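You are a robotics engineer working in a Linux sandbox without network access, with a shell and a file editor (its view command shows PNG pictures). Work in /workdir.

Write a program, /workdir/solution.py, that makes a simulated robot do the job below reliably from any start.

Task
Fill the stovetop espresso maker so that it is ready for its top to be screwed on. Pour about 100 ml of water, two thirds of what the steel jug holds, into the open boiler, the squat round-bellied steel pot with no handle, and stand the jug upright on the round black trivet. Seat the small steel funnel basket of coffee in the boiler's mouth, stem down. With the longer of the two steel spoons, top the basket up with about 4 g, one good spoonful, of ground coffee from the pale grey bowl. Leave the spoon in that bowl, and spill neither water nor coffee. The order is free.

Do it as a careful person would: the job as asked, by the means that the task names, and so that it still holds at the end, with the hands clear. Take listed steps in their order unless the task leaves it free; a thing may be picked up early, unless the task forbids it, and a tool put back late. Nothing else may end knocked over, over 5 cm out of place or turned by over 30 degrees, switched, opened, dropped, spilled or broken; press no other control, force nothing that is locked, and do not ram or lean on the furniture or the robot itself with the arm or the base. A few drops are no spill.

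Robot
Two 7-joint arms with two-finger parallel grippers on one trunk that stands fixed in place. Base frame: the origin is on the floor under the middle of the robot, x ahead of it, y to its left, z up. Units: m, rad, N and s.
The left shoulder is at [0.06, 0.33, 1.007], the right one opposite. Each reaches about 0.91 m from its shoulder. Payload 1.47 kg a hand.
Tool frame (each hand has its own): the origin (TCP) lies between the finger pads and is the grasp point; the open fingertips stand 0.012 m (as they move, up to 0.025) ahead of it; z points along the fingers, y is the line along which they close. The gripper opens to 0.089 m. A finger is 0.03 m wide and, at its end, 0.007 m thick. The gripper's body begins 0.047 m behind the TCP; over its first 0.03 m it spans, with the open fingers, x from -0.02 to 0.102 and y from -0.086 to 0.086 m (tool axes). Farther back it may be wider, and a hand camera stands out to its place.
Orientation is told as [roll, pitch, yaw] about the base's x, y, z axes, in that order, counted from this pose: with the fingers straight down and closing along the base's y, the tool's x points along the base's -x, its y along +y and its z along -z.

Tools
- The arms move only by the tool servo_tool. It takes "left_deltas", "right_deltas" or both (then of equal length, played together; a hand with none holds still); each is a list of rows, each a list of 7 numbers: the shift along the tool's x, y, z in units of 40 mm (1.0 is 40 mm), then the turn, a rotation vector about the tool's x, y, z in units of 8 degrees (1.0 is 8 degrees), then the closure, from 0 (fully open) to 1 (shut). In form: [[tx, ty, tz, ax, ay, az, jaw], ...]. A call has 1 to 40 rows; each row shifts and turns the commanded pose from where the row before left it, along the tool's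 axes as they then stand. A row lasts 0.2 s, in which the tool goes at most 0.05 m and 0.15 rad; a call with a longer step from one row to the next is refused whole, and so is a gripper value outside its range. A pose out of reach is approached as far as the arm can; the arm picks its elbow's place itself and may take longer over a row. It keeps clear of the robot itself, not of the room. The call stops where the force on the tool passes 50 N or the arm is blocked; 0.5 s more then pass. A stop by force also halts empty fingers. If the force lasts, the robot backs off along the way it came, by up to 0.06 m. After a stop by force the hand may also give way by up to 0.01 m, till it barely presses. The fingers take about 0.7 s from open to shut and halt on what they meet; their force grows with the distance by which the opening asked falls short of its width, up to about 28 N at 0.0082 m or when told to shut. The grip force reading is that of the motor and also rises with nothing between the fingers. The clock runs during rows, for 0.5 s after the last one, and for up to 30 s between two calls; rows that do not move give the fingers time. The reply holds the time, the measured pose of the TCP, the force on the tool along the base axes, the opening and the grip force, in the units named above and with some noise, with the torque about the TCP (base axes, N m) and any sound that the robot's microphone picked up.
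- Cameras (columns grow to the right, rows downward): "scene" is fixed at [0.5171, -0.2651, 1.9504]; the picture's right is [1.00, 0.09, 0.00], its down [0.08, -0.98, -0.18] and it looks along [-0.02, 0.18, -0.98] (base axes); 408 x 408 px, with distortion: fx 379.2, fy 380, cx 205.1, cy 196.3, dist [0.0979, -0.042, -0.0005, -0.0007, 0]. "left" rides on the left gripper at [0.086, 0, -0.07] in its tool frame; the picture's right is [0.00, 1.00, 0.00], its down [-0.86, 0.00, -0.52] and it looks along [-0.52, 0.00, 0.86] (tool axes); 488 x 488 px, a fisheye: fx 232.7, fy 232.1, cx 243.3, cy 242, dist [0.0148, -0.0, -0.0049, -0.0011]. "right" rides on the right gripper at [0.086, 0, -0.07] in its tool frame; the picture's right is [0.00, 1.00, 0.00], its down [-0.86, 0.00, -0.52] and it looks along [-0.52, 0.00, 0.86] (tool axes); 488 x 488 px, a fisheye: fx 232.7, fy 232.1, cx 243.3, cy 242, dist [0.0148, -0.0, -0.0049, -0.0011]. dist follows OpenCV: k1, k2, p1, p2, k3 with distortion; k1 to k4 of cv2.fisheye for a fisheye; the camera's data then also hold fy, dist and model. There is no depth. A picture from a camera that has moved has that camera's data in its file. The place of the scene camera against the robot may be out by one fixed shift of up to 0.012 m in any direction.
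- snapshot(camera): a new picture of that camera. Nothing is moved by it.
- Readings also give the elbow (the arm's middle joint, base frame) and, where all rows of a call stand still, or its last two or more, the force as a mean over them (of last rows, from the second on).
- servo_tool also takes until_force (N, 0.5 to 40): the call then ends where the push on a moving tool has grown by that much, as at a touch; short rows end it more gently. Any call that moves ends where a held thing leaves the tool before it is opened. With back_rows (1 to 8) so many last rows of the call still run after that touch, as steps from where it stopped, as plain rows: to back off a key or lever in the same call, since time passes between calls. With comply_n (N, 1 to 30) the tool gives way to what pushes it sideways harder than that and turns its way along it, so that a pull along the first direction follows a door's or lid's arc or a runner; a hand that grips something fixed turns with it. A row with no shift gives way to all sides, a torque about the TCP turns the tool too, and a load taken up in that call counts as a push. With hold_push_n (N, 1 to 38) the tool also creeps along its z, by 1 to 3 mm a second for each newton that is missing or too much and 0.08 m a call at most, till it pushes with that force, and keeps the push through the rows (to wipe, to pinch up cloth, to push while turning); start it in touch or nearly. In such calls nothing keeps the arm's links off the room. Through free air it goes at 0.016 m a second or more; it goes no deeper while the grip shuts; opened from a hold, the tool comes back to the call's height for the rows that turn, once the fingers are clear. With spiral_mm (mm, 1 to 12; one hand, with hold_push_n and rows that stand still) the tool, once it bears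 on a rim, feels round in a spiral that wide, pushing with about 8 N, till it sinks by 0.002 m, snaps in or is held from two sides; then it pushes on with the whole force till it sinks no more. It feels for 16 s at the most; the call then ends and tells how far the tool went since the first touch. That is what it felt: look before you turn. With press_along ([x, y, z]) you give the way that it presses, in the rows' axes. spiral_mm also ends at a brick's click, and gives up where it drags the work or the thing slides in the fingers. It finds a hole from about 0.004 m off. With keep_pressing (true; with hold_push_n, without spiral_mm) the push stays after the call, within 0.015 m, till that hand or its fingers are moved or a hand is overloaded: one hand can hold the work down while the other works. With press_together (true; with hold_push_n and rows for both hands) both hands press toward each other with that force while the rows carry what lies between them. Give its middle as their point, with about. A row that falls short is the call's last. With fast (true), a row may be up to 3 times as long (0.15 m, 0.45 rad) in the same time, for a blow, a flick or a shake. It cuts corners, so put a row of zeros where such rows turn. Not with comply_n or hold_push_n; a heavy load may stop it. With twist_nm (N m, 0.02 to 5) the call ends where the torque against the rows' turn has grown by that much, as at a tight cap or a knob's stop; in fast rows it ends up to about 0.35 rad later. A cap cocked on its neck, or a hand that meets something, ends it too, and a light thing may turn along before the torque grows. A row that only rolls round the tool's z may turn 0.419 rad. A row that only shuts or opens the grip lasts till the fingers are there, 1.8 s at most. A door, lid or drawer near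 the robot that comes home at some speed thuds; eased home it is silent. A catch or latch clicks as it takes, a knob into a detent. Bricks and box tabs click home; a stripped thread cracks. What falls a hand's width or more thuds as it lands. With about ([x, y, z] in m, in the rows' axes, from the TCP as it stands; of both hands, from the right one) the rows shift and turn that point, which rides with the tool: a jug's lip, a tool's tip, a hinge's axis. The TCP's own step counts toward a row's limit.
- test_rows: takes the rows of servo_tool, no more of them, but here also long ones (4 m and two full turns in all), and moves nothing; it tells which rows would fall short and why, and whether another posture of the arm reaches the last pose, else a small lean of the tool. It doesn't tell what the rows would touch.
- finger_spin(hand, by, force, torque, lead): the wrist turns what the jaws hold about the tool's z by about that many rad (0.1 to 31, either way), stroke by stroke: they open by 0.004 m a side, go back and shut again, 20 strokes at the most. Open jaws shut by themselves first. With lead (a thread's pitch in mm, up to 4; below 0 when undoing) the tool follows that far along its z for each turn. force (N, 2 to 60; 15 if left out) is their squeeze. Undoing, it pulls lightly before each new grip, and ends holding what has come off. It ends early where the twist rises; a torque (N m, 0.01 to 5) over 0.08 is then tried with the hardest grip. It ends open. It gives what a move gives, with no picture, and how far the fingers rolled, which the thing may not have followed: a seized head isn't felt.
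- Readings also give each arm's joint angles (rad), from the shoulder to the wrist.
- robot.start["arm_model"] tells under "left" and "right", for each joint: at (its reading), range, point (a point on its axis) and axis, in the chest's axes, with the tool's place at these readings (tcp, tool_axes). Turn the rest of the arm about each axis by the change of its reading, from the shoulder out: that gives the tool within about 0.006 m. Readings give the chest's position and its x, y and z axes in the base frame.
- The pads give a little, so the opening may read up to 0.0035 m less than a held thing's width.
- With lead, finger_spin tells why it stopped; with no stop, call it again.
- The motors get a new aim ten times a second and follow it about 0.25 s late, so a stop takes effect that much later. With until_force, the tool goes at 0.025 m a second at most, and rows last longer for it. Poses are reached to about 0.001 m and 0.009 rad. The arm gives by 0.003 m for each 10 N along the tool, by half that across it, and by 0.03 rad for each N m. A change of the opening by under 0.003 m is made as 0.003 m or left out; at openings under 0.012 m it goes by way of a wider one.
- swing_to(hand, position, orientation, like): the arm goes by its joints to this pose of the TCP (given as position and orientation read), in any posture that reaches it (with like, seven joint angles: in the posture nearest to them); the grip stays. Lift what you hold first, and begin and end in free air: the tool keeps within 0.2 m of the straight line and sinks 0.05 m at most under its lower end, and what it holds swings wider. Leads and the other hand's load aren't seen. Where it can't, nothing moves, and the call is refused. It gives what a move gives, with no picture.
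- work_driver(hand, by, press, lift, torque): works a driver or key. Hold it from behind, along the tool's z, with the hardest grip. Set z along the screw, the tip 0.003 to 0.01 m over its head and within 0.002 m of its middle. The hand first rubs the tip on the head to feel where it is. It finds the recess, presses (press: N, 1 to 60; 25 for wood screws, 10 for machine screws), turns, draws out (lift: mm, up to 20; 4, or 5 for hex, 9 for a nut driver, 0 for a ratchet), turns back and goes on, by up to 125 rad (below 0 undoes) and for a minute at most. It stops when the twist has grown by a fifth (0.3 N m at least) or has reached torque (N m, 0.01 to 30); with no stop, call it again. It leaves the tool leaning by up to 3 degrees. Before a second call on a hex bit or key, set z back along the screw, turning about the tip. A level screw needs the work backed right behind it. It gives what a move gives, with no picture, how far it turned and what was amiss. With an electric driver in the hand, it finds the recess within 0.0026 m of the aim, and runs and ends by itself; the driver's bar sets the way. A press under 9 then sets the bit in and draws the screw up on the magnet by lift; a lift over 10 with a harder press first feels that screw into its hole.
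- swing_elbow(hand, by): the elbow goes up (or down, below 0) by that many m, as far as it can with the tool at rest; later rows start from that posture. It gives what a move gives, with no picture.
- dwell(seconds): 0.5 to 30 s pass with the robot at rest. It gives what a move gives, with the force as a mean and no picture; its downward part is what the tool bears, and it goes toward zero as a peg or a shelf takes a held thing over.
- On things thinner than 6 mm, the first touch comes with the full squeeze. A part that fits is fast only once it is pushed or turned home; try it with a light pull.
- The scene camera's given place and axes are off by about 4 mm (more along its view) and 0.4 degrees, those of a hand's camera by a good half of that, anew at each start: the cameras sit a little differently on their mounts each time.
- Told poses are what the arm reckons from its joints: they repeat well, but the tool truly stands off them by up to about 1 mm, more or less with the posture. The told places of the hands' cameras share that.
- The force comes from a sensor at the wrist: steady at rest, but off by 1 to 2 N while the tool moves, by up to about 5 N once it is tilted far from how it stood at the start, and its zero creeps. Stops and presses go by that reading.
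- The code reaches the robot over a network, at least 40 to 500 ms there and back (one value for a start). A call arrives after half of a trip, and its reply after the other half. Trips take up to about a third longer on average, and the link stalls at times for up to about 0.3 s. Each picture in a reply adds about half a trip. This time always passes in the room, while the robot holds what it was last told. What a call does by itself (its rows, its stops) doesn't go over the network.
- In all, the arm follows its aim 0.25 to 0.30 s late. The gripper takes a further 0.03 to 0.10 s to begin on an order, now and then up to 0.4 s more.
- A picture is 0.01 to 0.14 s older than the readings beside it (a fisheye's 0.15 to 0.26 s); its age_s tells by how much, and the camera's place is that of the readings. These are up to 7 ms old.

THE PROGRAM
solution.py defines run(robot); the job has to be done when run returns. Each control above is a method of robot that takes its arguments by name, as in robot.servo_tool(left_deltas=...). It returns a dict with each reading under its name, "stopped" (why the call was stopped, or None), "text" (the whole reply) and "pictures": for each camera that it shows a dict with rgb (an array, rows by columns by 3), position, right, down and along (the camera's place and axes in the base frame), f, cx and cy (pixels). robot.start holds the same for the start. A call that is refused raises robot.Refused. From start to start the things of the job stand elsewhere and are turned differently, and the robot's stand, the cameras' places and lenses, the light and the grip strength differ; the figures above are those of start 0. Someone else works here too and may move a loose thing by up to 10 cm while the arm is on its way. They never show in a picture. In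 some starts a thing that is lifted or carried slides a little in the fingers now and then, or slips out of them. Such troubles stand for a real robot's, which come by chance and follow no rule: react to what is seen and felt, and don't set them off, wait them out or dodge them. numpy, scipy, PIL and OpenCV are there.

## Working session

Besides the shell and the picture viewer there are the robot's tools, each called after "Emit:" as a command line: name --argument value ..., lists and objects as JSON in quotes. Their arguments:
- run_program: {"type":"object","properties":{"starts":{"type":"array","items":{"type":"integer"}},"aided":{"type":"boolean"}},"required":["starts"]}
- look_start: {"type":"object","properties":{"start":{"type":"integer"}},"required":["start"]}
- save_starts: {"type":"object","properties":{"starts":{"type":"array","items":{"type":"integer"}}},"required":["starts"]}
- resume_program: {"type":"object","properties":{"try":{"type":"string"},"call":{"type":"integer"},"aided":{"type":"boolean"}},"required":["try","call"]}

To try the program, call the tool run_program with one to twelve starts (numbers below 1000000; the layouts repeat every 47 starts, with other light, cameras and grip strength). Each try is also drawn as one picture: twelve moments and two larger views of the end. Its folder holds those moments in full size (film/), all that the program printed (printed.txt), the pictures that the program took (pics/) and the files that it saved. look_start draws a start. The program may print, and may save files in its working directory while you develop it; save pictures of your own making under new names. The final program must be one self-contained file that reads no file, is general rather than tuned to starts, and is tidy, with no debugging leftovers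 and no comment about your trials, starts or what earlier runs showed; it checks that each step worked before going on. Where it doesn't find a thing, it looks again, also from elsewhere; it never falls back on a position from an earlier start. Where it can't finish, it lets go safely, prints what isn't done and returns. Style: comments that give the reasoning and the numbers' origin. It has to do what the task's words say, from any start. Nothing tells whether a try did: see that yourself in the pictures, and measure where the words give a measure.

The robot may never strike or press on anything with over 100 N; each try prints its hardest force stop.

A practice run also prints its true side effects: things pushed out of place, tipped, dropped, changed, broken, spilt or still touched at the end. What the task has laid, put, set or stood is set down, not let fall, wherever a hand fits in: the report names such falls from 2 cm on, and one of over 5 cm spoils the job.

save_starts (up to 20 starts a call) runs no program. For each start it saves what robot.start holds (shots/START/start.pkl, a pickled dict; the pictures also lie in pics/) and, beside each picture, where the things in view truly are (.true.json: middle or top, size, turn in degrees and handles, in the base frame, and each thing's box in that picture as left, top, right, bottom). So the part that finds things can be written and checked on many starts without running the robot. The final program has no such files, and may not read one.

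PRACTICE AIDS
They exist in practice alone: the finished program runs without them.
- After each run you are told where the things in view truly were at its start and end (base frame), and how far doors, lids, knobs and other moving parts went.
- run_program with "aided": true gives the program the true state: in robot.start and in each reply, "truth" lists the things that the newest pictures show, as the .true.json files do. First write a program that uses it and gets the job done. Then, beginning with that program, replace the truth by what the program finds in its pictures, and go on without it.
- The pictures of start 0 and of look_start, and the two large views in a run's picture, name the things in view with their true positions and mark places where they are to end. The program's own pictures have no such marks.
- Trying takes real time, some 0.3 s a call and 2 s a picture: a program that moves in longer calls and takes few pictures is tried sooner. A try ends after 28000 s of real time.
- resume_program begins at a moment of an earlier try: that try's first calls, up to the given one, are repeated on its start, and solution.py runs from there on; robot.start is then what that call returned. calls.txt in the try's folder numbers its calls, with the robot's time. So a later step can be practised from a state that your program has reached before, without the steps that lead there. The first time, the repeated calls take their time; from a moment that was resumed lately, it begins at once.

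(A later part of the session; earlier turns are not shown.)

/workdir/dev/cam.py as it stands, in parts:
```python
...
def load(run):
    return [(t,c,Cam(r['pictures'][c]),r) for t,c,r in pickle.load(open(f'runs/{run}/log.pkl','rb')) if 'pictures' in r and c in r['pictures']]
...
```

View /workdir/tmp/m1.png

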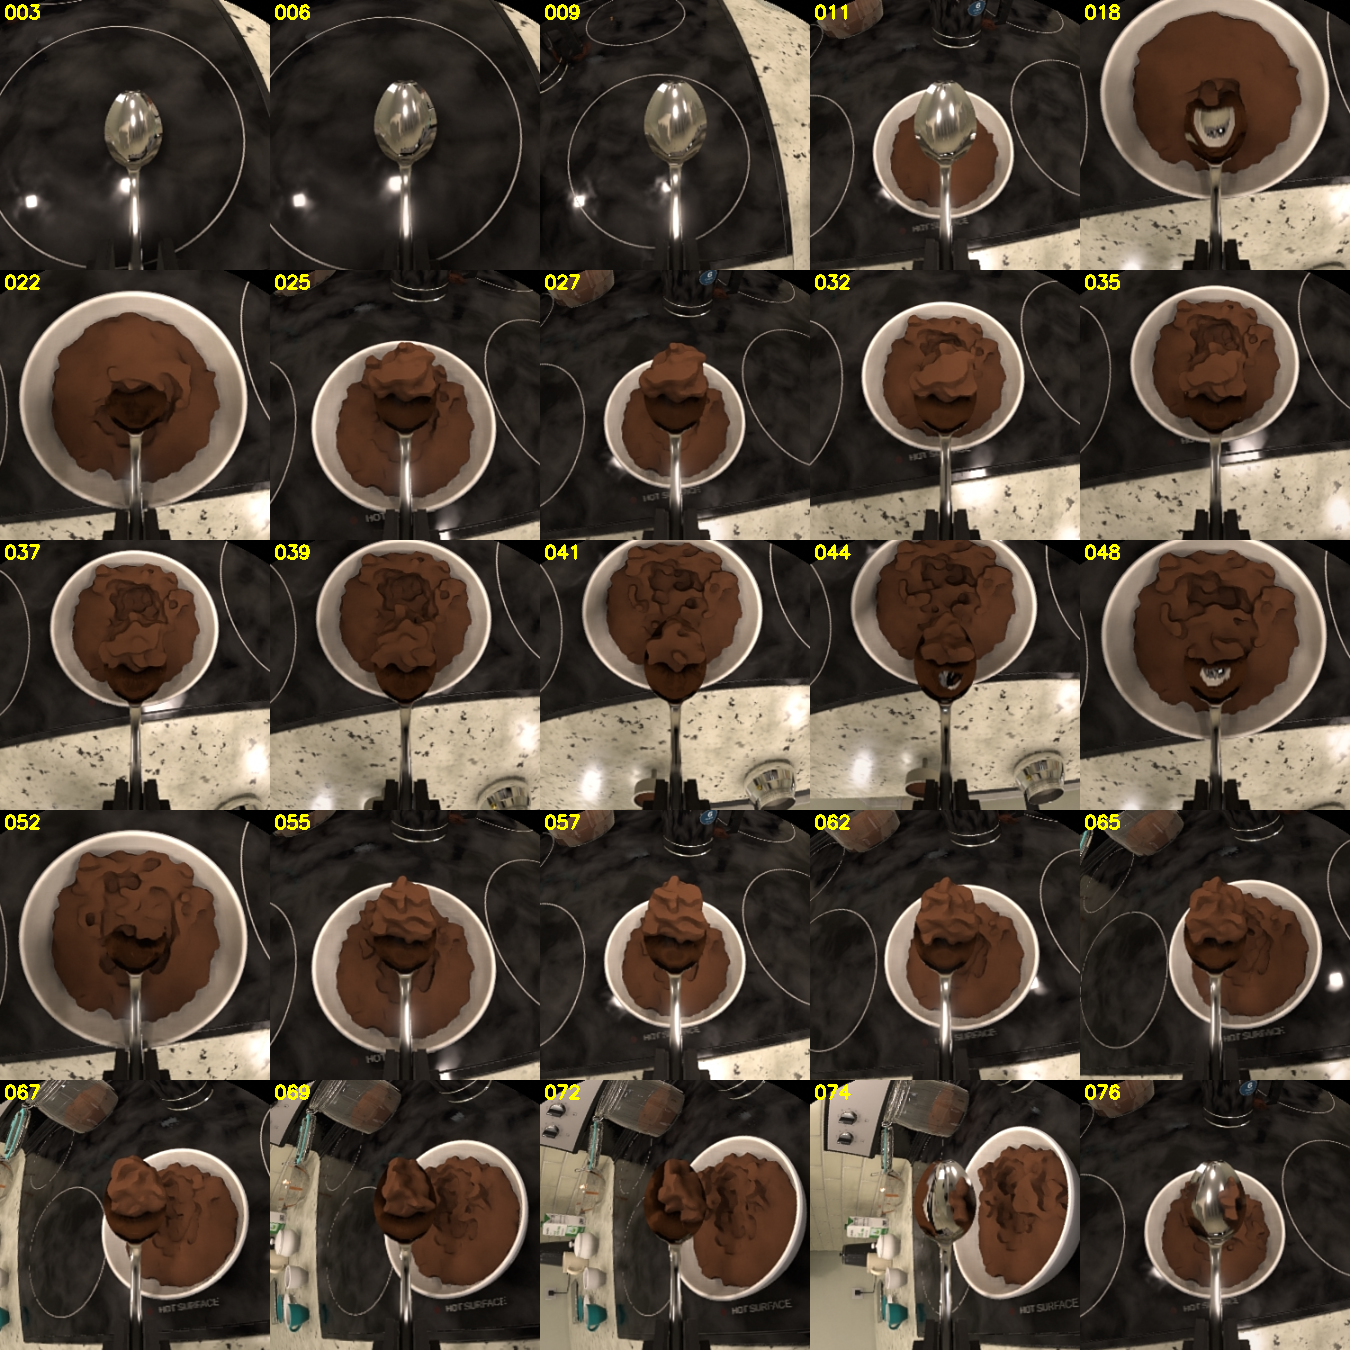

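```bash
cd /workdir; python -c "
import pickle,numpy as np
np.set_printoptions(precision=3,suppress=True,linewidth=150)
s=pickle.load(open('shots/0/start.pkl','rb'))
print(s.keys())
for h in ('left','right'):
    m=s['arm_model'][h]
    for k,v in m.items(): print(h,k,np.array(v))
print({k:v for k,v in s['pictures']['left'].items() if k!='rgb'})
"; cat dev/tab.py; python dev/tab.py
```

```text
dict_keys(['stopped', 'text', 'time', 'left_position', 'left_orientation', 'left_contact_force', 'left_moment', 'left_finger_gap', 'left_finger_force', 'left_joint angles', 'left_elbow', 'right_position', 'right_orientation', 'right_contact_force', 'right_moment', 'right_finger_gap', 'right_finger_force', 'right_joint angles', 'right_elbow', 'chest position', 'chest axes', 'pictures', 'arm_model'])
left at [ 0.662 -0.263 -0.084  1.547 -0.022  1.858 -2.568]
left range [[-3.054  3.054]
 [-2.025  2.059]
 [-3.054  3.054]
 [-0.052  3.159]
 [-3.054  3.054]
 [-1.658  3.107]
 [-3.054  3.054]]
left point [[0.06  0.33  0.   ]
 [0.06  0.33  0.   ]
 [0.    0.377 0.283]
 [0.043 0.349 0.296]
 [0.301 0.184 0.467]
 [0.301 0.184 0.467]
 [0.364 0.142 0.37 ]]
left axis [[ 0.     0.    -1.   ]
 [ 0.615  0.788  0.   ]
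 [ 0.205 -0.16  -0.966]
 [ 0.549  0.836 -0.022]
 [-0.805  0.522 -0.282]
 [ 0.544  0.839 -0.001]
 [ 0.002 -0.     1.   ]]
left slides [False False False False False False False]
left tcp [0.364 0.142 0.221]
left tool_axes [[-1.     0.001  0.002]
 [ 0.001  1.     0.   ]
 [-0.002  0.    -1.   ]]
right at [ 0.607 -0.143  0.13   1.181  0.02   2.103 -2.396]
right range [[-3.054  3.054]
 [-2.025  2.059]
 [-3.054  3.054]
 [-0.052  3.159]
 [-3.054  3.054]
 [-1.658  3.107]
 [-3.054  3.054]]
right point [[ 0.06  -0.33   0.   ]
 [ 0.06  -0.33   0.   ]
 [ 0.026 -0.354  0.29 ]
 [ 0.064 -0.319  0.297]
 [ 0.251 -0.144  0.538]
 [ 0.251 -0.144  0.538]
 [ 0.307 -0.092  0.441]]
right axis [[ 0.     0.     1.   ]
 [-0.57   0.822  0.   ]
 [-0.117 -0.082  0.99 ]
 [-0.671  0.741 -0.018]
 [ 0.633  0.585  0.507]
 [-0.679  0.735 -0.001]
 [ 0.001 -0.001 -1.   ]]
right slides [False False False False False False False]
right tcp [ 0.307 -0.092  0.291]
right tool_axes [[-1.     0.    -0.001]
 [ 0.     1.    -0.001]
 [ 0.001 -0.001 -1.   ]]
{'position': array([0.278, 0.142, 1.298]), 'right': array([ 0.003,  1.   , -0.001]), 'down': array([ 0.857, -0.002,  0.515]), 'along': array([ 0.515, -0.003, -0.857]), 'f': 232.7, 'cx': 243.3, 'cy': 242.0, 'fy': 232.1, 'dist': array([ 0.015, -0.   , -0.005, -0.001]), 'model': 'fisheye', 'age_s': 0.195}
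import json,glob,pickle,numpy as np
from collections import defaultdict
T=defaultdict(dict)
for s in range(47):
    for c in ['scene','left','right']:
        try: d=json.load(open(f'shots/{s}/pics/000_{c}.true.json'))
        except: continue
        for t in d['things']:
            T[t['name']].setdefault(s,t)
for n in T:
    print('==',n,len(T[n]))
    if n in('moka pot',): 
        continue
    for s,t in T[n].items():
        if 'dial' in n and s>5: continue
        print(s,t.get('centre',t.get('top')),t.get('size'),t.get('yaw'),t.get('tilt'),t.get('foot_top_z'),t.get('handles',''))
== steel milk jug 39
0 [0.426, -0.146, 0.965] [0.125, 0.086, 0.11] -81.0 0 [0.91, 1.02] [[0.436, -0.206, 0.98]]
1 [0.407, -0.163, 0.965] [0.125, 0.086, 0.11] -68.0 0 [0.91, 1.02] [[0.429, -0.219, 0.98]]
2 [0.443, -0.116, 0.965] [0.125, 0.086, 0.11] -159.0 0 [0.91, 1.02] [[0.386, -0.138, 0.98]]
3 [0.418, -0.132, 0.965] [0.125, 0.086, 0.11] -117.0 0 [0.91, 1.02] [[0.391, -0.187, 0.98]]
4 [0.437, -0.137, 0.965] [0.125, 0.086, 0.11] 178.0 0 [0.91, 1.02] [[0.376, -0.135, 0.98]]
5 [0.448, -0.283, 0.965] [0.125, 0.086, 0.11] 119.0 0 [0.91, 1.02] [[0.418, -0.23, 0.98]]
6 [0.335, -0.065, 0.965] [0.125, 0.086, 0.11] 179.0 0 [0.91, 1.02] [[0.274, -0.063, 0.98]]
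7 [0.395, -0.306, 0.965] [0.125, 0.086, 0.11] -111.0 0 [0.91, 1.02] [[0.373, -0.363, 0.98]]
8 [0.405, -0.15, 0.965] [0.125, 0.086, 0.11] 48.0 0 [0.91, 1.02] [[0.446, -0.105, 0.98]]
9 [0.423, -0.295, 0.965] [0.125, 0.086, 0.11] 11.0 0 [0.91, 1.02] [[0.482, -0.283, 0.98]]
10 [0.494, -0.254, 0.965] [0.125, 0.086, 0.11] -45.0 0 [0.91, 1.02] [[0.537, -0.297, 0.98]]
12 [0.389, -0.053, 0.965] [0.125, 0.086, 0.11] 142.0 0 [0.91, 1.02] [[0.34, -0.016, 0.98]]
13 [0.359, -0.131, 0.965] [0.125, 0.086, 0.11] 136.0 0 [0.91, 1.02] [[0.315, -0.089, 0.98]]
14 [0.375, 0.072, 0.965] [0.125, 0.086, 0.11] -26.0 0 [0.91, 1.02] [[0.43, 0.045, 0.98]]
15 [0.526, -0.101, 0.965] [0.125, 0.086, 0.11] -106.0 0 [0.91, 1.02] [[0.509, -0.159, 0.98]]
16 [0.345, -0.155, 0.965] [0.125, 0.086, 0.11] -12.0 0 [0.91, 1.02] [[0.404, -0.168, 0.98]]
17 [0.365, -0.215, 0.965] [0.125, 0.086, 0.11] 177.0 0 [0.91, 1.02] [[0.304, -0.212, 0.98]]
18 [0.522, -0.164, 0.965] [0.125, 0.086, 0.11] -90.0 0 [0.91, 1.02] [[0.522, -0.225, 0.98]]
19 [0.432, -0.143, 0.965] [0.125, 0.086, 0.11] -173.0 0 [0.91, 1.02] [[0.372, -0.15, 0.98]]
20 [0.403, -0.264, 0.965] [0.125, 0.086, 0.11] 34.0 0 [0.91, 1.02] [[0.453, -0.229, 0.98]]
21 [0.51, -0.231, 0.965] [0.125, 0.086, 0.11] 18.0 0 [0.91, 1.02] [[0.568, -0.212, 0.98]]
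22 [0.488, -0.315, 0.965] [0.125, 0.086, 0.11] -36.0 0 [0.91, 1.02] [[0.537, -0.35, 0.98]]
23 [0.482, -0.074, 0.965] [0.125, 0.086, 0.11] -111.0 0 [0.91, 1.02] [[0.461, -0.131, 0.98]]
24 [0.439, -0.045, 0.965] [0.125, 0.086, 0.11] 76.0 0 [0.91, 1.02] [[0.454, 0.014, 0.98]]
25 [0.363, -0.133, 0.965] [0.125, 0.086, 0.11] -111.0 0 [0.91, 1.02] [[0.341, -0.19, 0.98]]
26 [0.488, -0.315, 0.965] [0.125, 0.086, 0.11] 122.0 0 [0.91, 1.02] [[0.456, -0.263, 0.98]]
27 [0.403, 0.045, 0.965] [0.125, 0.086, 0.11] 173.0 0 [0.91, 1.02] [[0.343, 0.053, 0.98]]
28 [0.491, -0.351, 0.965] [0.125, 0.086, 0.11] 70.0 0 [0.91, 1.02] [[0.512, -0.294, 0.98]]
29 [0.386, -0.112, 0.965] [0.125, 0.086, 0.11] 99.0 0 [0.91, 1.02] [[0.377, -0.052, 0.98]]
30 [0.358, -0.184, 0.965] [0.125, 0.086, 0.11] 127.0 0 [0.91, 1.02] [[0.321, -0.135, 0.98]]
31 [0.416, -0.354, 0.965] [0.125, 0.086, 0.11] 156.0 0 [0.91, 1.02] [[0.361, -0.329, 0.98]]
32 [0.319, -0.136, 0.965] [0.125, 0.086, 0.11] -4.0 0 [0.91, 1.02] [[0.38, -0.14, 0.98]]
33 [0.503, -0.278, 0.965] [0.125, 0.086, 0.11] 152.0 0 [0.91, 1.02] [[0.449, -0.249, 0.98]]
34 [0.366, -0.211, 0.965] [0.125, 0.086, 0.11] -167.0 0 [0.91, 1.02] [[0.306, -0.225, 0.98]]
35 [0.506, -0.186, 0.965] [0.125, 0.086, 0.11] 34.0 0 [0.91, 1.02] [[0.556, -0.152, 0.98]]
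36 [0.34, -0.052, 0.965] [0.125, 0.086, 0.11] -39.0 0 [0.91, 1.02] [[0.388, -0.09, 0.98]]
37 [0.497, -0.087, 0.965] [0.125, 0.086, 0.11] -11.0 0 [0.91, 1.02] [[0.557, -0.099, 0.98]]
38 [0.376, -0.188, 0.965] [0.125, 0.086, 0.11] -12.0 0 [0.91, 1.02] [[0.435, -0.201, 0.98]]
39 [0.458, -0.223, 0.965] [0.125, 0.086, 0.11] -126.0 0 [0.91, 1.02] [[0.423, -0.272, 0.98]]
== espresso maker boiler 39
0 [0.597, 0.173, 0.945] [0.104, 0.102, 0.068] -92.0 1 [0.91, 0.98] 
1 [0.415, 0.137, 0.944] [0.104, 0.102, 0.068] -46.0 0 [0.91, 0.978] 
2 [0.386, 0.037, 0.944] [0.104, 0.102, 0.068] 170.0 0 [0.91, 0.978] 
3 [0.528, 0.084, 0.944] [0.104, 0.102, 0.068] -103.0 0 [0.91, 0.978] 
4 [0.469, 0.062, 0.944] [0.104, 0.102, 0.068] 130.0 0 [0.91, 0.978] 
5 [0.56, 0.072, 0.944] [0.104, 0.102, 0.068] -131.0 0 [0.91, 0.978] 
6 [0.376, 0.193, 0.944] [0.104, 0.102, 0.068] 136.0 0 [0.91, 0.978] 
7 [0.533, -0.02, 0.944] [0.104, 0.102, 0.068] -135.0 0 [0.91, 0.978] 
8 [0.525, 0.072, 0.944] [0.104, 0.102, 0.068] -108.0 0 [0.91, 0.978] 
9 [0.372, -0.025, 0.944] [0.104, 0.102, 0.068] -88.0 0 [0.91, 0.978] 
10 [0.455, 0.265, 0.944] [0.104, 0.102, 0.068] 87.0 0 [0.91, 0.978] 
12 [0.548, 0.167, 0.945] [0.104, 0.102, 0.068] -90.0 1 [0.91, 0.98] 
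13 [0.396, 0.11, 0.944] [0.104, 0.102, 0.068] 15.0 0 [0.91, 0.978] 
14 [0.461, 0.305, 0.944] [0.104, 0.102, 0.068] 10.0 0 [0.91, 0.978] 
15 [0.359, 0.064, 0.944] [0.104, 0.102, 0.068] -112.0 0 [0.91, 0.978] 
16 [0.336, 0.097, 0.944] [0.104, 0.102, 0.068] -179.0 0 [0.91, 0.978] 
17 [0.411, 0.11, 0.944] [0.104, 0.102, 0.068] -83.0 0 [0.91, 0.978] 
18 [0.55, 0.06, 0.944] [0.104, 0.102, 0.068] -67.0 0 [0.91, 0.978] 
19 [0.529, 0.012, 0.944] [0.104, 0.102, 0.068] -2.0 0 [0.91, 0.978] 
20 [0.419, 0.213, 0.944] [0.104, 0.102, 0.068] 67.0 0 [0.91, 0.978] 
21 [0.553, -0.071, 0.944] [0.104, 0.102, 0.068] 28.0 0 [0.91, 0.978] 
22 [0.582, 0.011, 0.944] [0.104, 0.102, 0.068] -110.0 0 [0.91, 0.978] 
23 [0.348, 0.179, 0.944] [0.104, 0.102, 0.068] 23.0 0 [0.91, 0.978] 
24 [0.5, 0.093, 0.944] [0.104, 0.102, 0.068] 1.0 0 [0.91, 0.978] 
25 [0.527, -0.054, 0.944] [0.104, 0.102, 0.068] -53.0 0 [0.91, 0.978] 
26 [0.372, 0.063, 0.944] [0.104, 0.102, 0.068] 16.0 0 [0.91, 0.978] 
27 [0.548, 0.118, 0.945] [0.104, 0.102, 0.068] -90.0 1 [0.91, 0.98] 
28 [0.381, 0.001, 0.944] [0.104, 0.102, 0.068] -156.0 0 [0.91, 0.978] 
29 [0.431, 0.098, 0.944] [0.104, 0.102, 0.068] -73.0 0 [0.91, 0.978] 
30 [0.437, 0.13, 0.944] [0.104, 0.102, 0.068] 89.0 0 [0.91, 0.978] 
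31 [0.433, 0.011, 0.944] [0.104, 0.102, 0.068] 159.0 0 [0.91, 0.978] 
32 [0.416, 0.023, 0.944] [0.104, 0.102, 0.068] 125.0 0 [0.91, 0.978] 
33 [0.445, 0.134, 0.944] [0.104, 0.102, 0.068] 16.0 0 [0.91, 0.978] 
34 [0.458, 0.077, 0.944] [0.104, 0.102, 0.068] -121.0 0 [0.91, 0.978] 
35 [0.499, 0.265, 0.944] [0.104, 0.102, 0.068] -110.0 0 [0.91, 0.978] 
36 [0.498, 0.067, 0.945] [0.104, 0.102, 0.068] -90.0 1 [0.91, 0.98] 
37 [0.44, 0.374, 0.944] [0.104, 0.102, 0.068] -90.0 0 [0.91, 0.978] 
38 [0.37, -0.035, 0.944] [0.104, 0.102, 0.068] 125.0 0 [0.91, 0.978] 
39 [0.532, 0.112, 0.944] [0.104, 0.102, 0.068] 92.0 0 [0.91, 0.978] 
== trivet 39
0 [0.647, -0.35, 0.928] [0.122, 0.122] -114.0 None None 
1 [0.662, -0.316, 0.928] [0.122, 0.122] 116.0 None None 
2 [0.634, -0.306, 0.928] [0.122, 0.122] 169.0 None None 
3 [0.655, -0.284, 0.928] [0.122, 0.122] 134.0 None None 
4 [0.593, -0.341, 0.928] [0.122, 0.122] -26.0 None None 
5 [0.667, -0.31, 0.928] [0.122, 0.122] -1.0 None None 
6 [0.614, -0.385, 0.928] [0.122, 0.122] -77.0 None None 
7 [0.667, -0.335, 0.928] [0.122, 0.122] -83.0 None None 
8 [0.701, -0.253, 0.928] [0.122, 0.122] 179.0 None None 
9 [0.678, -0.374, 0.928] [0.122, 0.122] 83.0 None None 
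10 [0.719, -0.332, 0.928] [0.122, 0.122] -163.0 None None 
12 [0.592, -0.283, 0.928] [0.122, 0.122] -160.0 None None 
13 [0.607, -0.369, 0.928] [0.122, 0.122] -64.0 None None 
14 [0.608, -0.321, 0.928] [0.122, 0.122] 78.0 None None 
15 [0.611, -0.307, 0.928] [0.122, 0.122] 5.0 None None 
16 [0.562, -0.252, 0.928] [0.122, 0.122] -122.0 None None 
17 [0.579, -0.307, 0.928] [0.122, 0.122] 110.0 None None 
18 [0.697, -0.382, 0.928] [0.122, 0.122] -90.0 None None 
19 [0.635, -0.377, 0.928] [0.122, 0.122] 9.0 None None 
20 [0.623, -0.33, 0.928] [0.122, 0.122] -179.0 None None 
21 [0.709, -0.382, 0.928] [0.122, 0.122] 101.0 None None 
22 [0.708, -0.42, 0.928] [0.122, 0.122] -179.0 None None 
23 [0.612, -0.336, 0.928] [0.122, 0.122] 141.0 None None 
24 [0.66, -0.326, 0.928] [0.122, 0.122] 167.0 None None 
25 [0.643, -0.327, 0.928] [0.122, 0.122] -49.0 None None 
26 [0.674, -0.362, 0.928] [0.122, 0.122] -97.0 None None 
27 [0.603, -0.336, 0.928] [0.122, 0.122] 52.0 None None 
28 [0.698, -0.38, 0.928] [0.122, 0.122] -5.0 None None 
29 [0.626, -0.346, 0.928] [0.122, 0.122] 52.0 None None 
30 [0.615, -0.292, 0.928] [0.122, 0.122] -53.0 None None 
31 [0.644, -0.332, 0.928] [0.122, 0.122] 10.0 None None 
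32 [0.568, -0.378, 0.928] [0.122, 0.122] 9.0 None None 
33 [0.722, -0.24, 0.928] [0.122, 0.122] -83.0 None None 
34 [0.584, -0.345, 0.928] [0.122, 0.122] -86.0 None None 
35 [0.698, -0.33, 0.928] [0.122, 0.122] 87.0 None None 
36 [0.566, -0.382, 0.928] [0.122, 0.122] -175.0 None None 
37 [0.632, -0.275, 0.928] [0.122, 0.122] 10.0 None None 
38 [0.559, -0.399, 0.928] [0.122, 0.122] 153.0 None None 
39 [0.639, -0.24, 0.928] [0.122, 0.122] -3.0 None None 
== coffee funnel basket 39
0 [0.461, 0.003, 0.941] [0.068, 0.068, 0.063] -103.0 0 [0.91, 0.973] 
1 [0.381, -0.019, 0.941] [0.068, 0.068, 0.063] -84.0 0 [0.91, 0.973] 
2 [0.517, 0.387, 0.941] [0.068, 0.068, 0.063] -57.0 0 [0.91, 0.973] 
3 [0.543, 0.387, 0.941] [0.068, 0.068, 0.063] -19.0 0 [0.91, 0.973] 
4 [0.427, 0.293, 0.941] [0.068, 0.068, 0.063] 85.0 0 [0.91, 0.973] 
5 [0.565, 0.241, 0.941] [0.068, 0.068, 0.063] -151.0 0 [0.91, 0.973] 
6 [0.345, 0.362, 0.941] [0.068, 0.068, 0.063] 173.0 0 [0.91, 0.973] 
7 [0.523, 0.337, 0.941] [0.068, 0.068, 0.063] -179.0 0 [0.91, 0.973] 
8 [0.55, 0.267, 0.941] [0.068, 0.068, 0.063] -7.0 0 [0.91, 0.973] 
9 [0.459, 0.318, 0.941] [0.068, 0.068, 0.063] 134.0 0 [0.91, 0.973] 
10 [0.405, 0.104, 0.941] [0.068, 0.068, 0.063] -26.0 0 [0.91, 0.973] 
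12 [0.423, 0.407, 0.941] [0.068, 0.068, 0.063] 104.0 0 [0.91, 0.973] 
13 [0.408, 0.353, 0.941] [0.068, 0.068, 0.063] -62.0 0 [0.91, 0.973] 
14 [0.541, 0.186, 0.941] [0.068, 0.068, 0.063] -1.0 0 [0.91, 0.973] 
15 [0.522, 0.226, 0.941] [0.068, 0.068, 0.063] 143.0 0 [0.91, 0.973] 
16 [0.395, 0.309, 0.941] [0.068, 0.068, 0.063] -65.0 0 [0.91, 0.973] 
17 [0.453, 0.43, 0.941] [0.068, 0.068, 0.063] -104.0 0 [0.91, 0.973] 
18 [0.45, 0.42, 0.941] [0.068, 0.068, 0.063] -163.0 0 [0.91, 0.973] 
19 [0.468, 0.191, 0.941] [0.068, 0.068, 0.063] 58.0 0 [0.91, 0.973] 
20 [0.376, -0.015, 0.941] [0.068, 0.068, 0.063] -77.0 0 [0.91, 0.973] 
21 [0.402, 0.103, 0.941] [0.068, 0.068, 0.063] -141.0 0 [0.91, 0.973] 
22 [0.438, 0.037, 0.941] [0.068, 0.068, 0.063] 138.0 0 [0.91, 0.973] 
23 [0.38, 0.315, 0.941] [0.068, 0.068, 0.063] 19.0 0 [0.91, 0.973] 
24 [0.488, 0.401, 0.941] [0.068, 0.068, 0.063] 64.0 0 [0.91, 0.973] 
25 [0.393, 0.419, 0.941] [0.068, 0.068, 0.063] -145.0 0 [0.91, 0.973] 
26 [0.444, 0.204, 0.941] [0.068, 0.068, 0.063] -23.0 0 [0.91, 0.973] 
27 [0.493, 0.395, 0.941] [0.068, 0.068, 0.063] 131.0 0 [0.91, 0.973] 
28 [0.509, 0.361, 0.941] [0.068, 0.068, 0.063] -95.0 0 [0.91, 0.973] 
29 [0.496, 0.372, 0.941] [0.068, 0.068, 0.063] 44.0 0 [0.91, 0.973] 
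30 [0.346, 0.423, 0.941] [0.068, 0.068, 0.063] 124.0 0 [0.91, 0.973] 
31 [0.306, -0.007, 0.941] [0.068, 0.068, 0.063] 125.0 0 [0.91, 0.973] 
32 [0.381, 0.367, 0.941] [0.068, 0.068, 0.063] 35.0 0 [0.91, 0.973] 
33 [0.479, 0.359, 0.941] [0.068, 0.068, 0.063] -18.0 0 [0.91, 0.973] 
34 [0.426, 0.349, 0.941] [0.068, 0.068, 0.063] -66.0 0 [0.91, 0.973] 
35 [0.39, 0.057, 0.941] [0.068, 0.068, 0.063] -158.0 0 [0.91, 0.973] 
36 [0.356, 0.186, 0.941] [0.068, 0.068, 0.063] -158.0 0 [0.91, 0.973] 
37 [0.409, 0.081, 0.941] [0.068, 0.068, 0.063] -54.0 0 [0.91, 0.973] 
38 [0.359, 0.303, 0.941] [0.068, 0.068, 0.063] 148.0 0 [0.91, 0.973] 
39 [0.415, 0.431, 0.941] [0.068, 0.068, 0.063] -47.0 0 [0.91, 0.973] 
== moka pot 39
== spoon 39
0 [0.853, -0.054, 0.921] [0.189, 0.039, 0.018] -31.0 0 [0.912, 0.93] [[0.83, -0.041, 0.92]]
1 [0.714, -0.006, 0.921] [0.189, 0.039, 0.018] -72.0 0 [0.912, 0.93] [[0.706, 0.019, 0.92]]
2 [0.706, -0.053, 0.921] [0.189, 0.039, 0.018] 70.0 0 [0.912, 0.93] [[0.697, -0.078, 0.92]]
3 [0.697, 0.024, 0.921] [0.189, 0.039, 0.018] -111.0 0 [0.912, 0.93] [[0.706, 0.049, 0.92]]
4 [0.742, 0.076, 0.921] [0.189, 0.039, 0.018] -33.0 0 [0.912, 0.93] [[0.72, 0.09, 0.92]]
5 [0.8, -0.078, 0.921] [0.189, 0.039, 0.018] -72.0 0 [0.912, 0.93] [[0.792, -0.053, 0.92]]
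6 [0.624, -0.06, 0.921] [0.189, 0.039, 0.018] 19.0 0 [0.912, 0.93] [[0.599, -0.069, 0.921]]
7 [0.681, -0.058, 0.921] [0.189, 0.039, 0.018] 77.0 0 [0.912, 0.93] [[0.675, -0.084, 0.92]]
8 [0.763, 0.03, 0.921] [0.189, 0.039, 0.018] 151.0 0 [0.912, 0.93] [[0.786, 0.017, 0.92]]
9 [0.691, -0.094, 0.921] [0.189, 0.039, 0.018] 126.0 0 [0.912, 0.93] [[0.707, -0.115, 0.92]]
10 [0.827, -0.122, 0.921] [0.189, 0.039, 0.018] 1.0 0 [0.912, 0.93] [[0.801, -0.123, 0.92]]
12 [0.644, -0.022, 0.921] [0.189, 0.039, 0.018] -62.0 0 [0.912, 0.93] [[0.631, 0.001, 0.92]]
13 [0.655, -0.13, 0.921] [0.189, 0.039, 0.018] 104.0 0 [0.912, 0.93] [[0.661, -0.156, 0.92]]
14 [0.77, -0.013, 0.921] [0.189, 0.039, 0.018] 4.0 0 [0.912, 0.93] [[0.744, -0.015, 0.92]]
15 [0.735, -0.047, 0.921] [0.189, 0.039, 0.018] -95.0 0 [0.912, 0.93] [[0.737, -0.021, 0.92]]
16 [0.609, 0.014, 0.921] [0.189, 0.039, 0.018] -8.0 0 [0.912, 0.93] [[0.583, 0.017, 0.921]]
17 [0.729, -0.021, 0.921] [0.189, 0.039, 0.018] -78.0 0 [0.912, 0.93] [[0.724, 0.005, 0.92]]
18 [0.837, -0.07, 0.921] [0.189, 0.039, 0.018] 143.0 0 [0.912, 0.93] [[0.858, -0.086, 0.92]]
19 [0.739, -0.149, 0.921] [0.189, 0.039, 0.018] -152.0 0 [0.912, 0.93] [[0.762, -0.137, 0.92]]
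20 [0.716, -0.101, 0.921] [0.189, 0.039, 0.018] 44.0 0 [0.912, 0.93] [[0.697, -0.119, 0.92]]
21 [0.767, -0.123, 0.921] [0.189, 0.039, 0.018] -83.0 0 [0.912, 0.93] [[0.764, -0.097, 0.92]]
22 [0.716, -0.136, 0.921] [0.189, 0.039, 0.018] -9.0 0 [0.912, 0.93] [[0.69, -0.132, 0.921]]
23 [0.644, 0.02, 0.921] [0.189, 0.039, 0.018] 85.0 0 [0.912, 0.93] [[0.642, -0.006, 0.92]]
24 [0.748, -0.092, 0.921] [0.189, 0.039, 0.018] 17.0 0 [0.912, 0.93] [[0.723, -0.1, 0.92]]
25 [0.829, -0.097, 0.921] [0.189, 0.039, 0.018] 160.0 0 [0.912, 0.93] [[0.854, -0.106, 0.92]]
26 [0.636, -0.115, 0.921] [0.189, 0.039, 0.018] -74.0 0 [0.912, 0.93] [[0.628, -0.09, 0.92]]
27 [0.801, -0.09, 0.921] [0.189, 0.039, 0.018] 125.0 0 [0.912, 0.93] [[0.816, -0.111, 0.92]]
28 [0.786, -0.135, 0.921] [0.189, 0.039, 0.018] 21.0 0 [0.912, 0.93] [[0.761, -0.145, 0.92]]
29 [0.845, -0.079, 0.921] [0.189, 0.039, 0.018] 133.0 0 [0.912, 0.93] [[0.863, -0.098, 0.92]]
30 [0.786, 0.023, 0.921] [0.189, 0.039, 0.018] -66.0 0 [0.912, 0.93] [[0.775, 0.047, 0.92]]
31 [0.711, -0.119, 0.921] [0.189, 0.039, 0.018] 154.0 0 [0.912, 0.93] [[0.735, -0.131, 0.92]]
32 [0.645, -0.019, 0.921] [0.189, 0.039, 0.018] 172.0 0 [0.912, 0.93] [[0.671, -0.023, 0.92]]
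33 [0.729, 0.135, 0.921] [0.189, 0.039, 0.018] -168.0 0 [0.912, 0.93] [[0.755, 0.141, 0.92]]
34 [0.762, -0.049, 0.921] [0.189, 0.039, 0.018] 169.0 0 [0.912, 0.93] [[0.788, -0.054, 0.92]]
35 [0.694, -0.025, 0.921] [0.189, 0.039, 0.018] 101.0 0 [0.912, 0.93] [[0.699, -0.051, 0.92]]
36 [0.764, -0.127, 0.921] [0.189, 0.039, 0.018] 28.0 0 [0.912, 0.93] [[0.741, -0.14, 0.92]]
37 [0.804, -0.046, 0.921] [0.189, 0.039, 0.018] -62.0 0 [0.912, 0.93] [[0.791, -0.023, 0.92]]
38 [0.61, 0.011, 0.921] [0.189, 0.039, 0.018] -75.0 0 [0.912, 0.93] [[0.603, 0.036, 0.92]]
39 [0.785, -0.059, 0.921] [0.189, 0.039, 0.018] 175.0 0 [0.912, 0.93] [[0.811, -0.061, 0.92]]
== cereal bowl 39
0 [0.792, 0.152, 0.942] [0.13, 0.128, 0.06] 68.0 0 [0.912, 0.972] 
1 [0.746, 0.282, 0.942] [0.13, 0.128, 0.06] -175.0 0 [0.912, 0.972] 
2 [0.676, 0.221, 0.942] [0.13, 0.128, 0.06] -110.0 0 [0.912, 0.972] 
3 [0.758, 0.262, 0.942] [0.13, 0.128, 0.06] -30.0 0 [0.912, 0.972] 
4 [0.755, 0.249, 0.942] [0.13, 0.128, 0.06] 15.0 0 [0.912, 0.972] 
5 [0.767, 0.263, 0.942] [0.13, 0.128, 0.06] 7.0 0 [0.912, 0.972] 
6 [0.664, 0.22, 0.942] [0.13, 0.128, 0.06] -153.0 0 [0.912, 0.972] 
7 [0.752, 0.175, 0.942] [0.13, 0.128, 0.06] -147.0 0 [0.912, 0.972] 
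8 [0.838, 0.333, 0.942] [0.13, 0.128, 0.06] 167.0 0 [0.912, 0.972] 
9 [0.738, 0.177, 0.942] [0.13, 0.128, 0.06] -129.0 0 [0.912, 0.972] 
10 [0.763, 0.159, 0.942] [0.13, 0.128, 0.06] 104.0 0 [0.912, 0.972] 
12 [0.731, 0.166, 0.942] [0.13, 0.128, 0.06] 75.0 0 [0.912, 0.972] 
13 [0.616, 0.194, 0.942] [0.13, 0.128, 0.06] -100.0 0 [0.912, 0.972] 
14 [0.681, 0.282, 0.942] [0.13, 0.128, 0.06] -138.0 0 [0.912, 0.972] 
15 [0.696, 0.228, 0.942] [0.13, 0.128, 0.06] -10.0 0 [0.912, 0.972] 
16 [0.646, 0.235, 0.942] [0.13, 0.128, 0.06] 112.0 0 [0.912, 0.972] 
17 [0.609, 0.186, 0.942] [0.13, 0.128, 0.06] 102.0 0 [0.912, 0.972] 
18 [0.741, 0.239, 0.942] [0.13, 0.128, 0.06] -64.0 0 [0.912, 0.972] 
19 [0.721, 0.224, 0.942] [0.13, 0.128, 0.06] -149.0 0 [0.912, 0.972] 
20 [0.734, 0.149, 0.942] [0.13, 0.128, 0.06] -59.0 0 [0.912, 0.972] 
21 [0.804, 0.067, 0.942] [0.13, 0.128, 0.06] -73.0 0 [0.912, 0.972] 
22 [0.74, 0.226, 0.942] [0.13, 0.128, 0.06] -17.0 0 [0.912, 0.972] 
23 [0.653, 0.253, 0.942] [0.13, 0.128, 0.06] 53.0 0 [0.912, 0.972] 
24 [0.829, 0.137, 0.942] [0.13, 0.128, 0.06] 90.0 0 [0.912, 0.972] 
25 [0.692, 0.154, 0.942] [0.13, 0.128, 0.06] 119.0 0 [0.912, 0.972] 
26 [0.706, 0.109, 0.942] [0.13, 0.128, 0.06] 126.0 0 [0.912, 0.972] 
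27 [0.688, 0.273, 0.942] [0.13, 0.128, 0.06] -128.0 0 [0.912, 0.972] 
28 [0.667, 0.223, 0.942] [0.13, 0.128, 0.06] 125.0 0 [0.912, 0.972] 
29 [0.758, 0.167, 0.942] [0.13, 0.128, 0.06] 120.0 0 [0.912, 0.972] 
30 [0.693, 0.298, 0.942] [0.13, 0.128, 0.06] -141.0 0 [0.912, 0.972] 
31 [0.612, 0.144, 0.942] [0.13, 0.128, 0.06] -152.0 0 [0.912, 0.972] 
32 [0.691, 0.201, 0.942] [0.13, 0.128, 0.06] -15.0 0 [0.912, 0.972] 
33 [0.715, 0.304, 0.942] [0.13, 0.128, 0.06] 14.0 0 [0.912, 0.972] 
34 [0.669, 0.156, 0.942] [0.13, 0.128, 0.06] 2.0 0 [0.912, 0.972] 
35 [0.763, 0.166, 0.942] [0.13, 0.128, 0.06] 4.0 0 [0.912, 0.972] 
36 [0.775, 0.227, 0.942] [0.13, 0.128, 0.06] 80.0 0 [0.912, 0.972] 
37 [0.721, 0.178, 0.942] [0.13, 0.128, 0.06] -24.0 0 [0.912, 0.972] 
38 [0.614, 0.23, 0.942] [0.13, 0.128, 0.06] 29.0 0 [0.912, 0.972] 
39 [0.743, 0.244, 0.942] [0.13, 0.128, 0.06] -95.0 0 [0.912, 0.972] 
== oven temperature dial 5
0 [0.375, 0.03, 0.802] None None None None [[0.372, 0.03, 0.802]]
== oven mode dial 1
== sponge 1
38 [0.61, -0.58, 0.926] None None None None 
```

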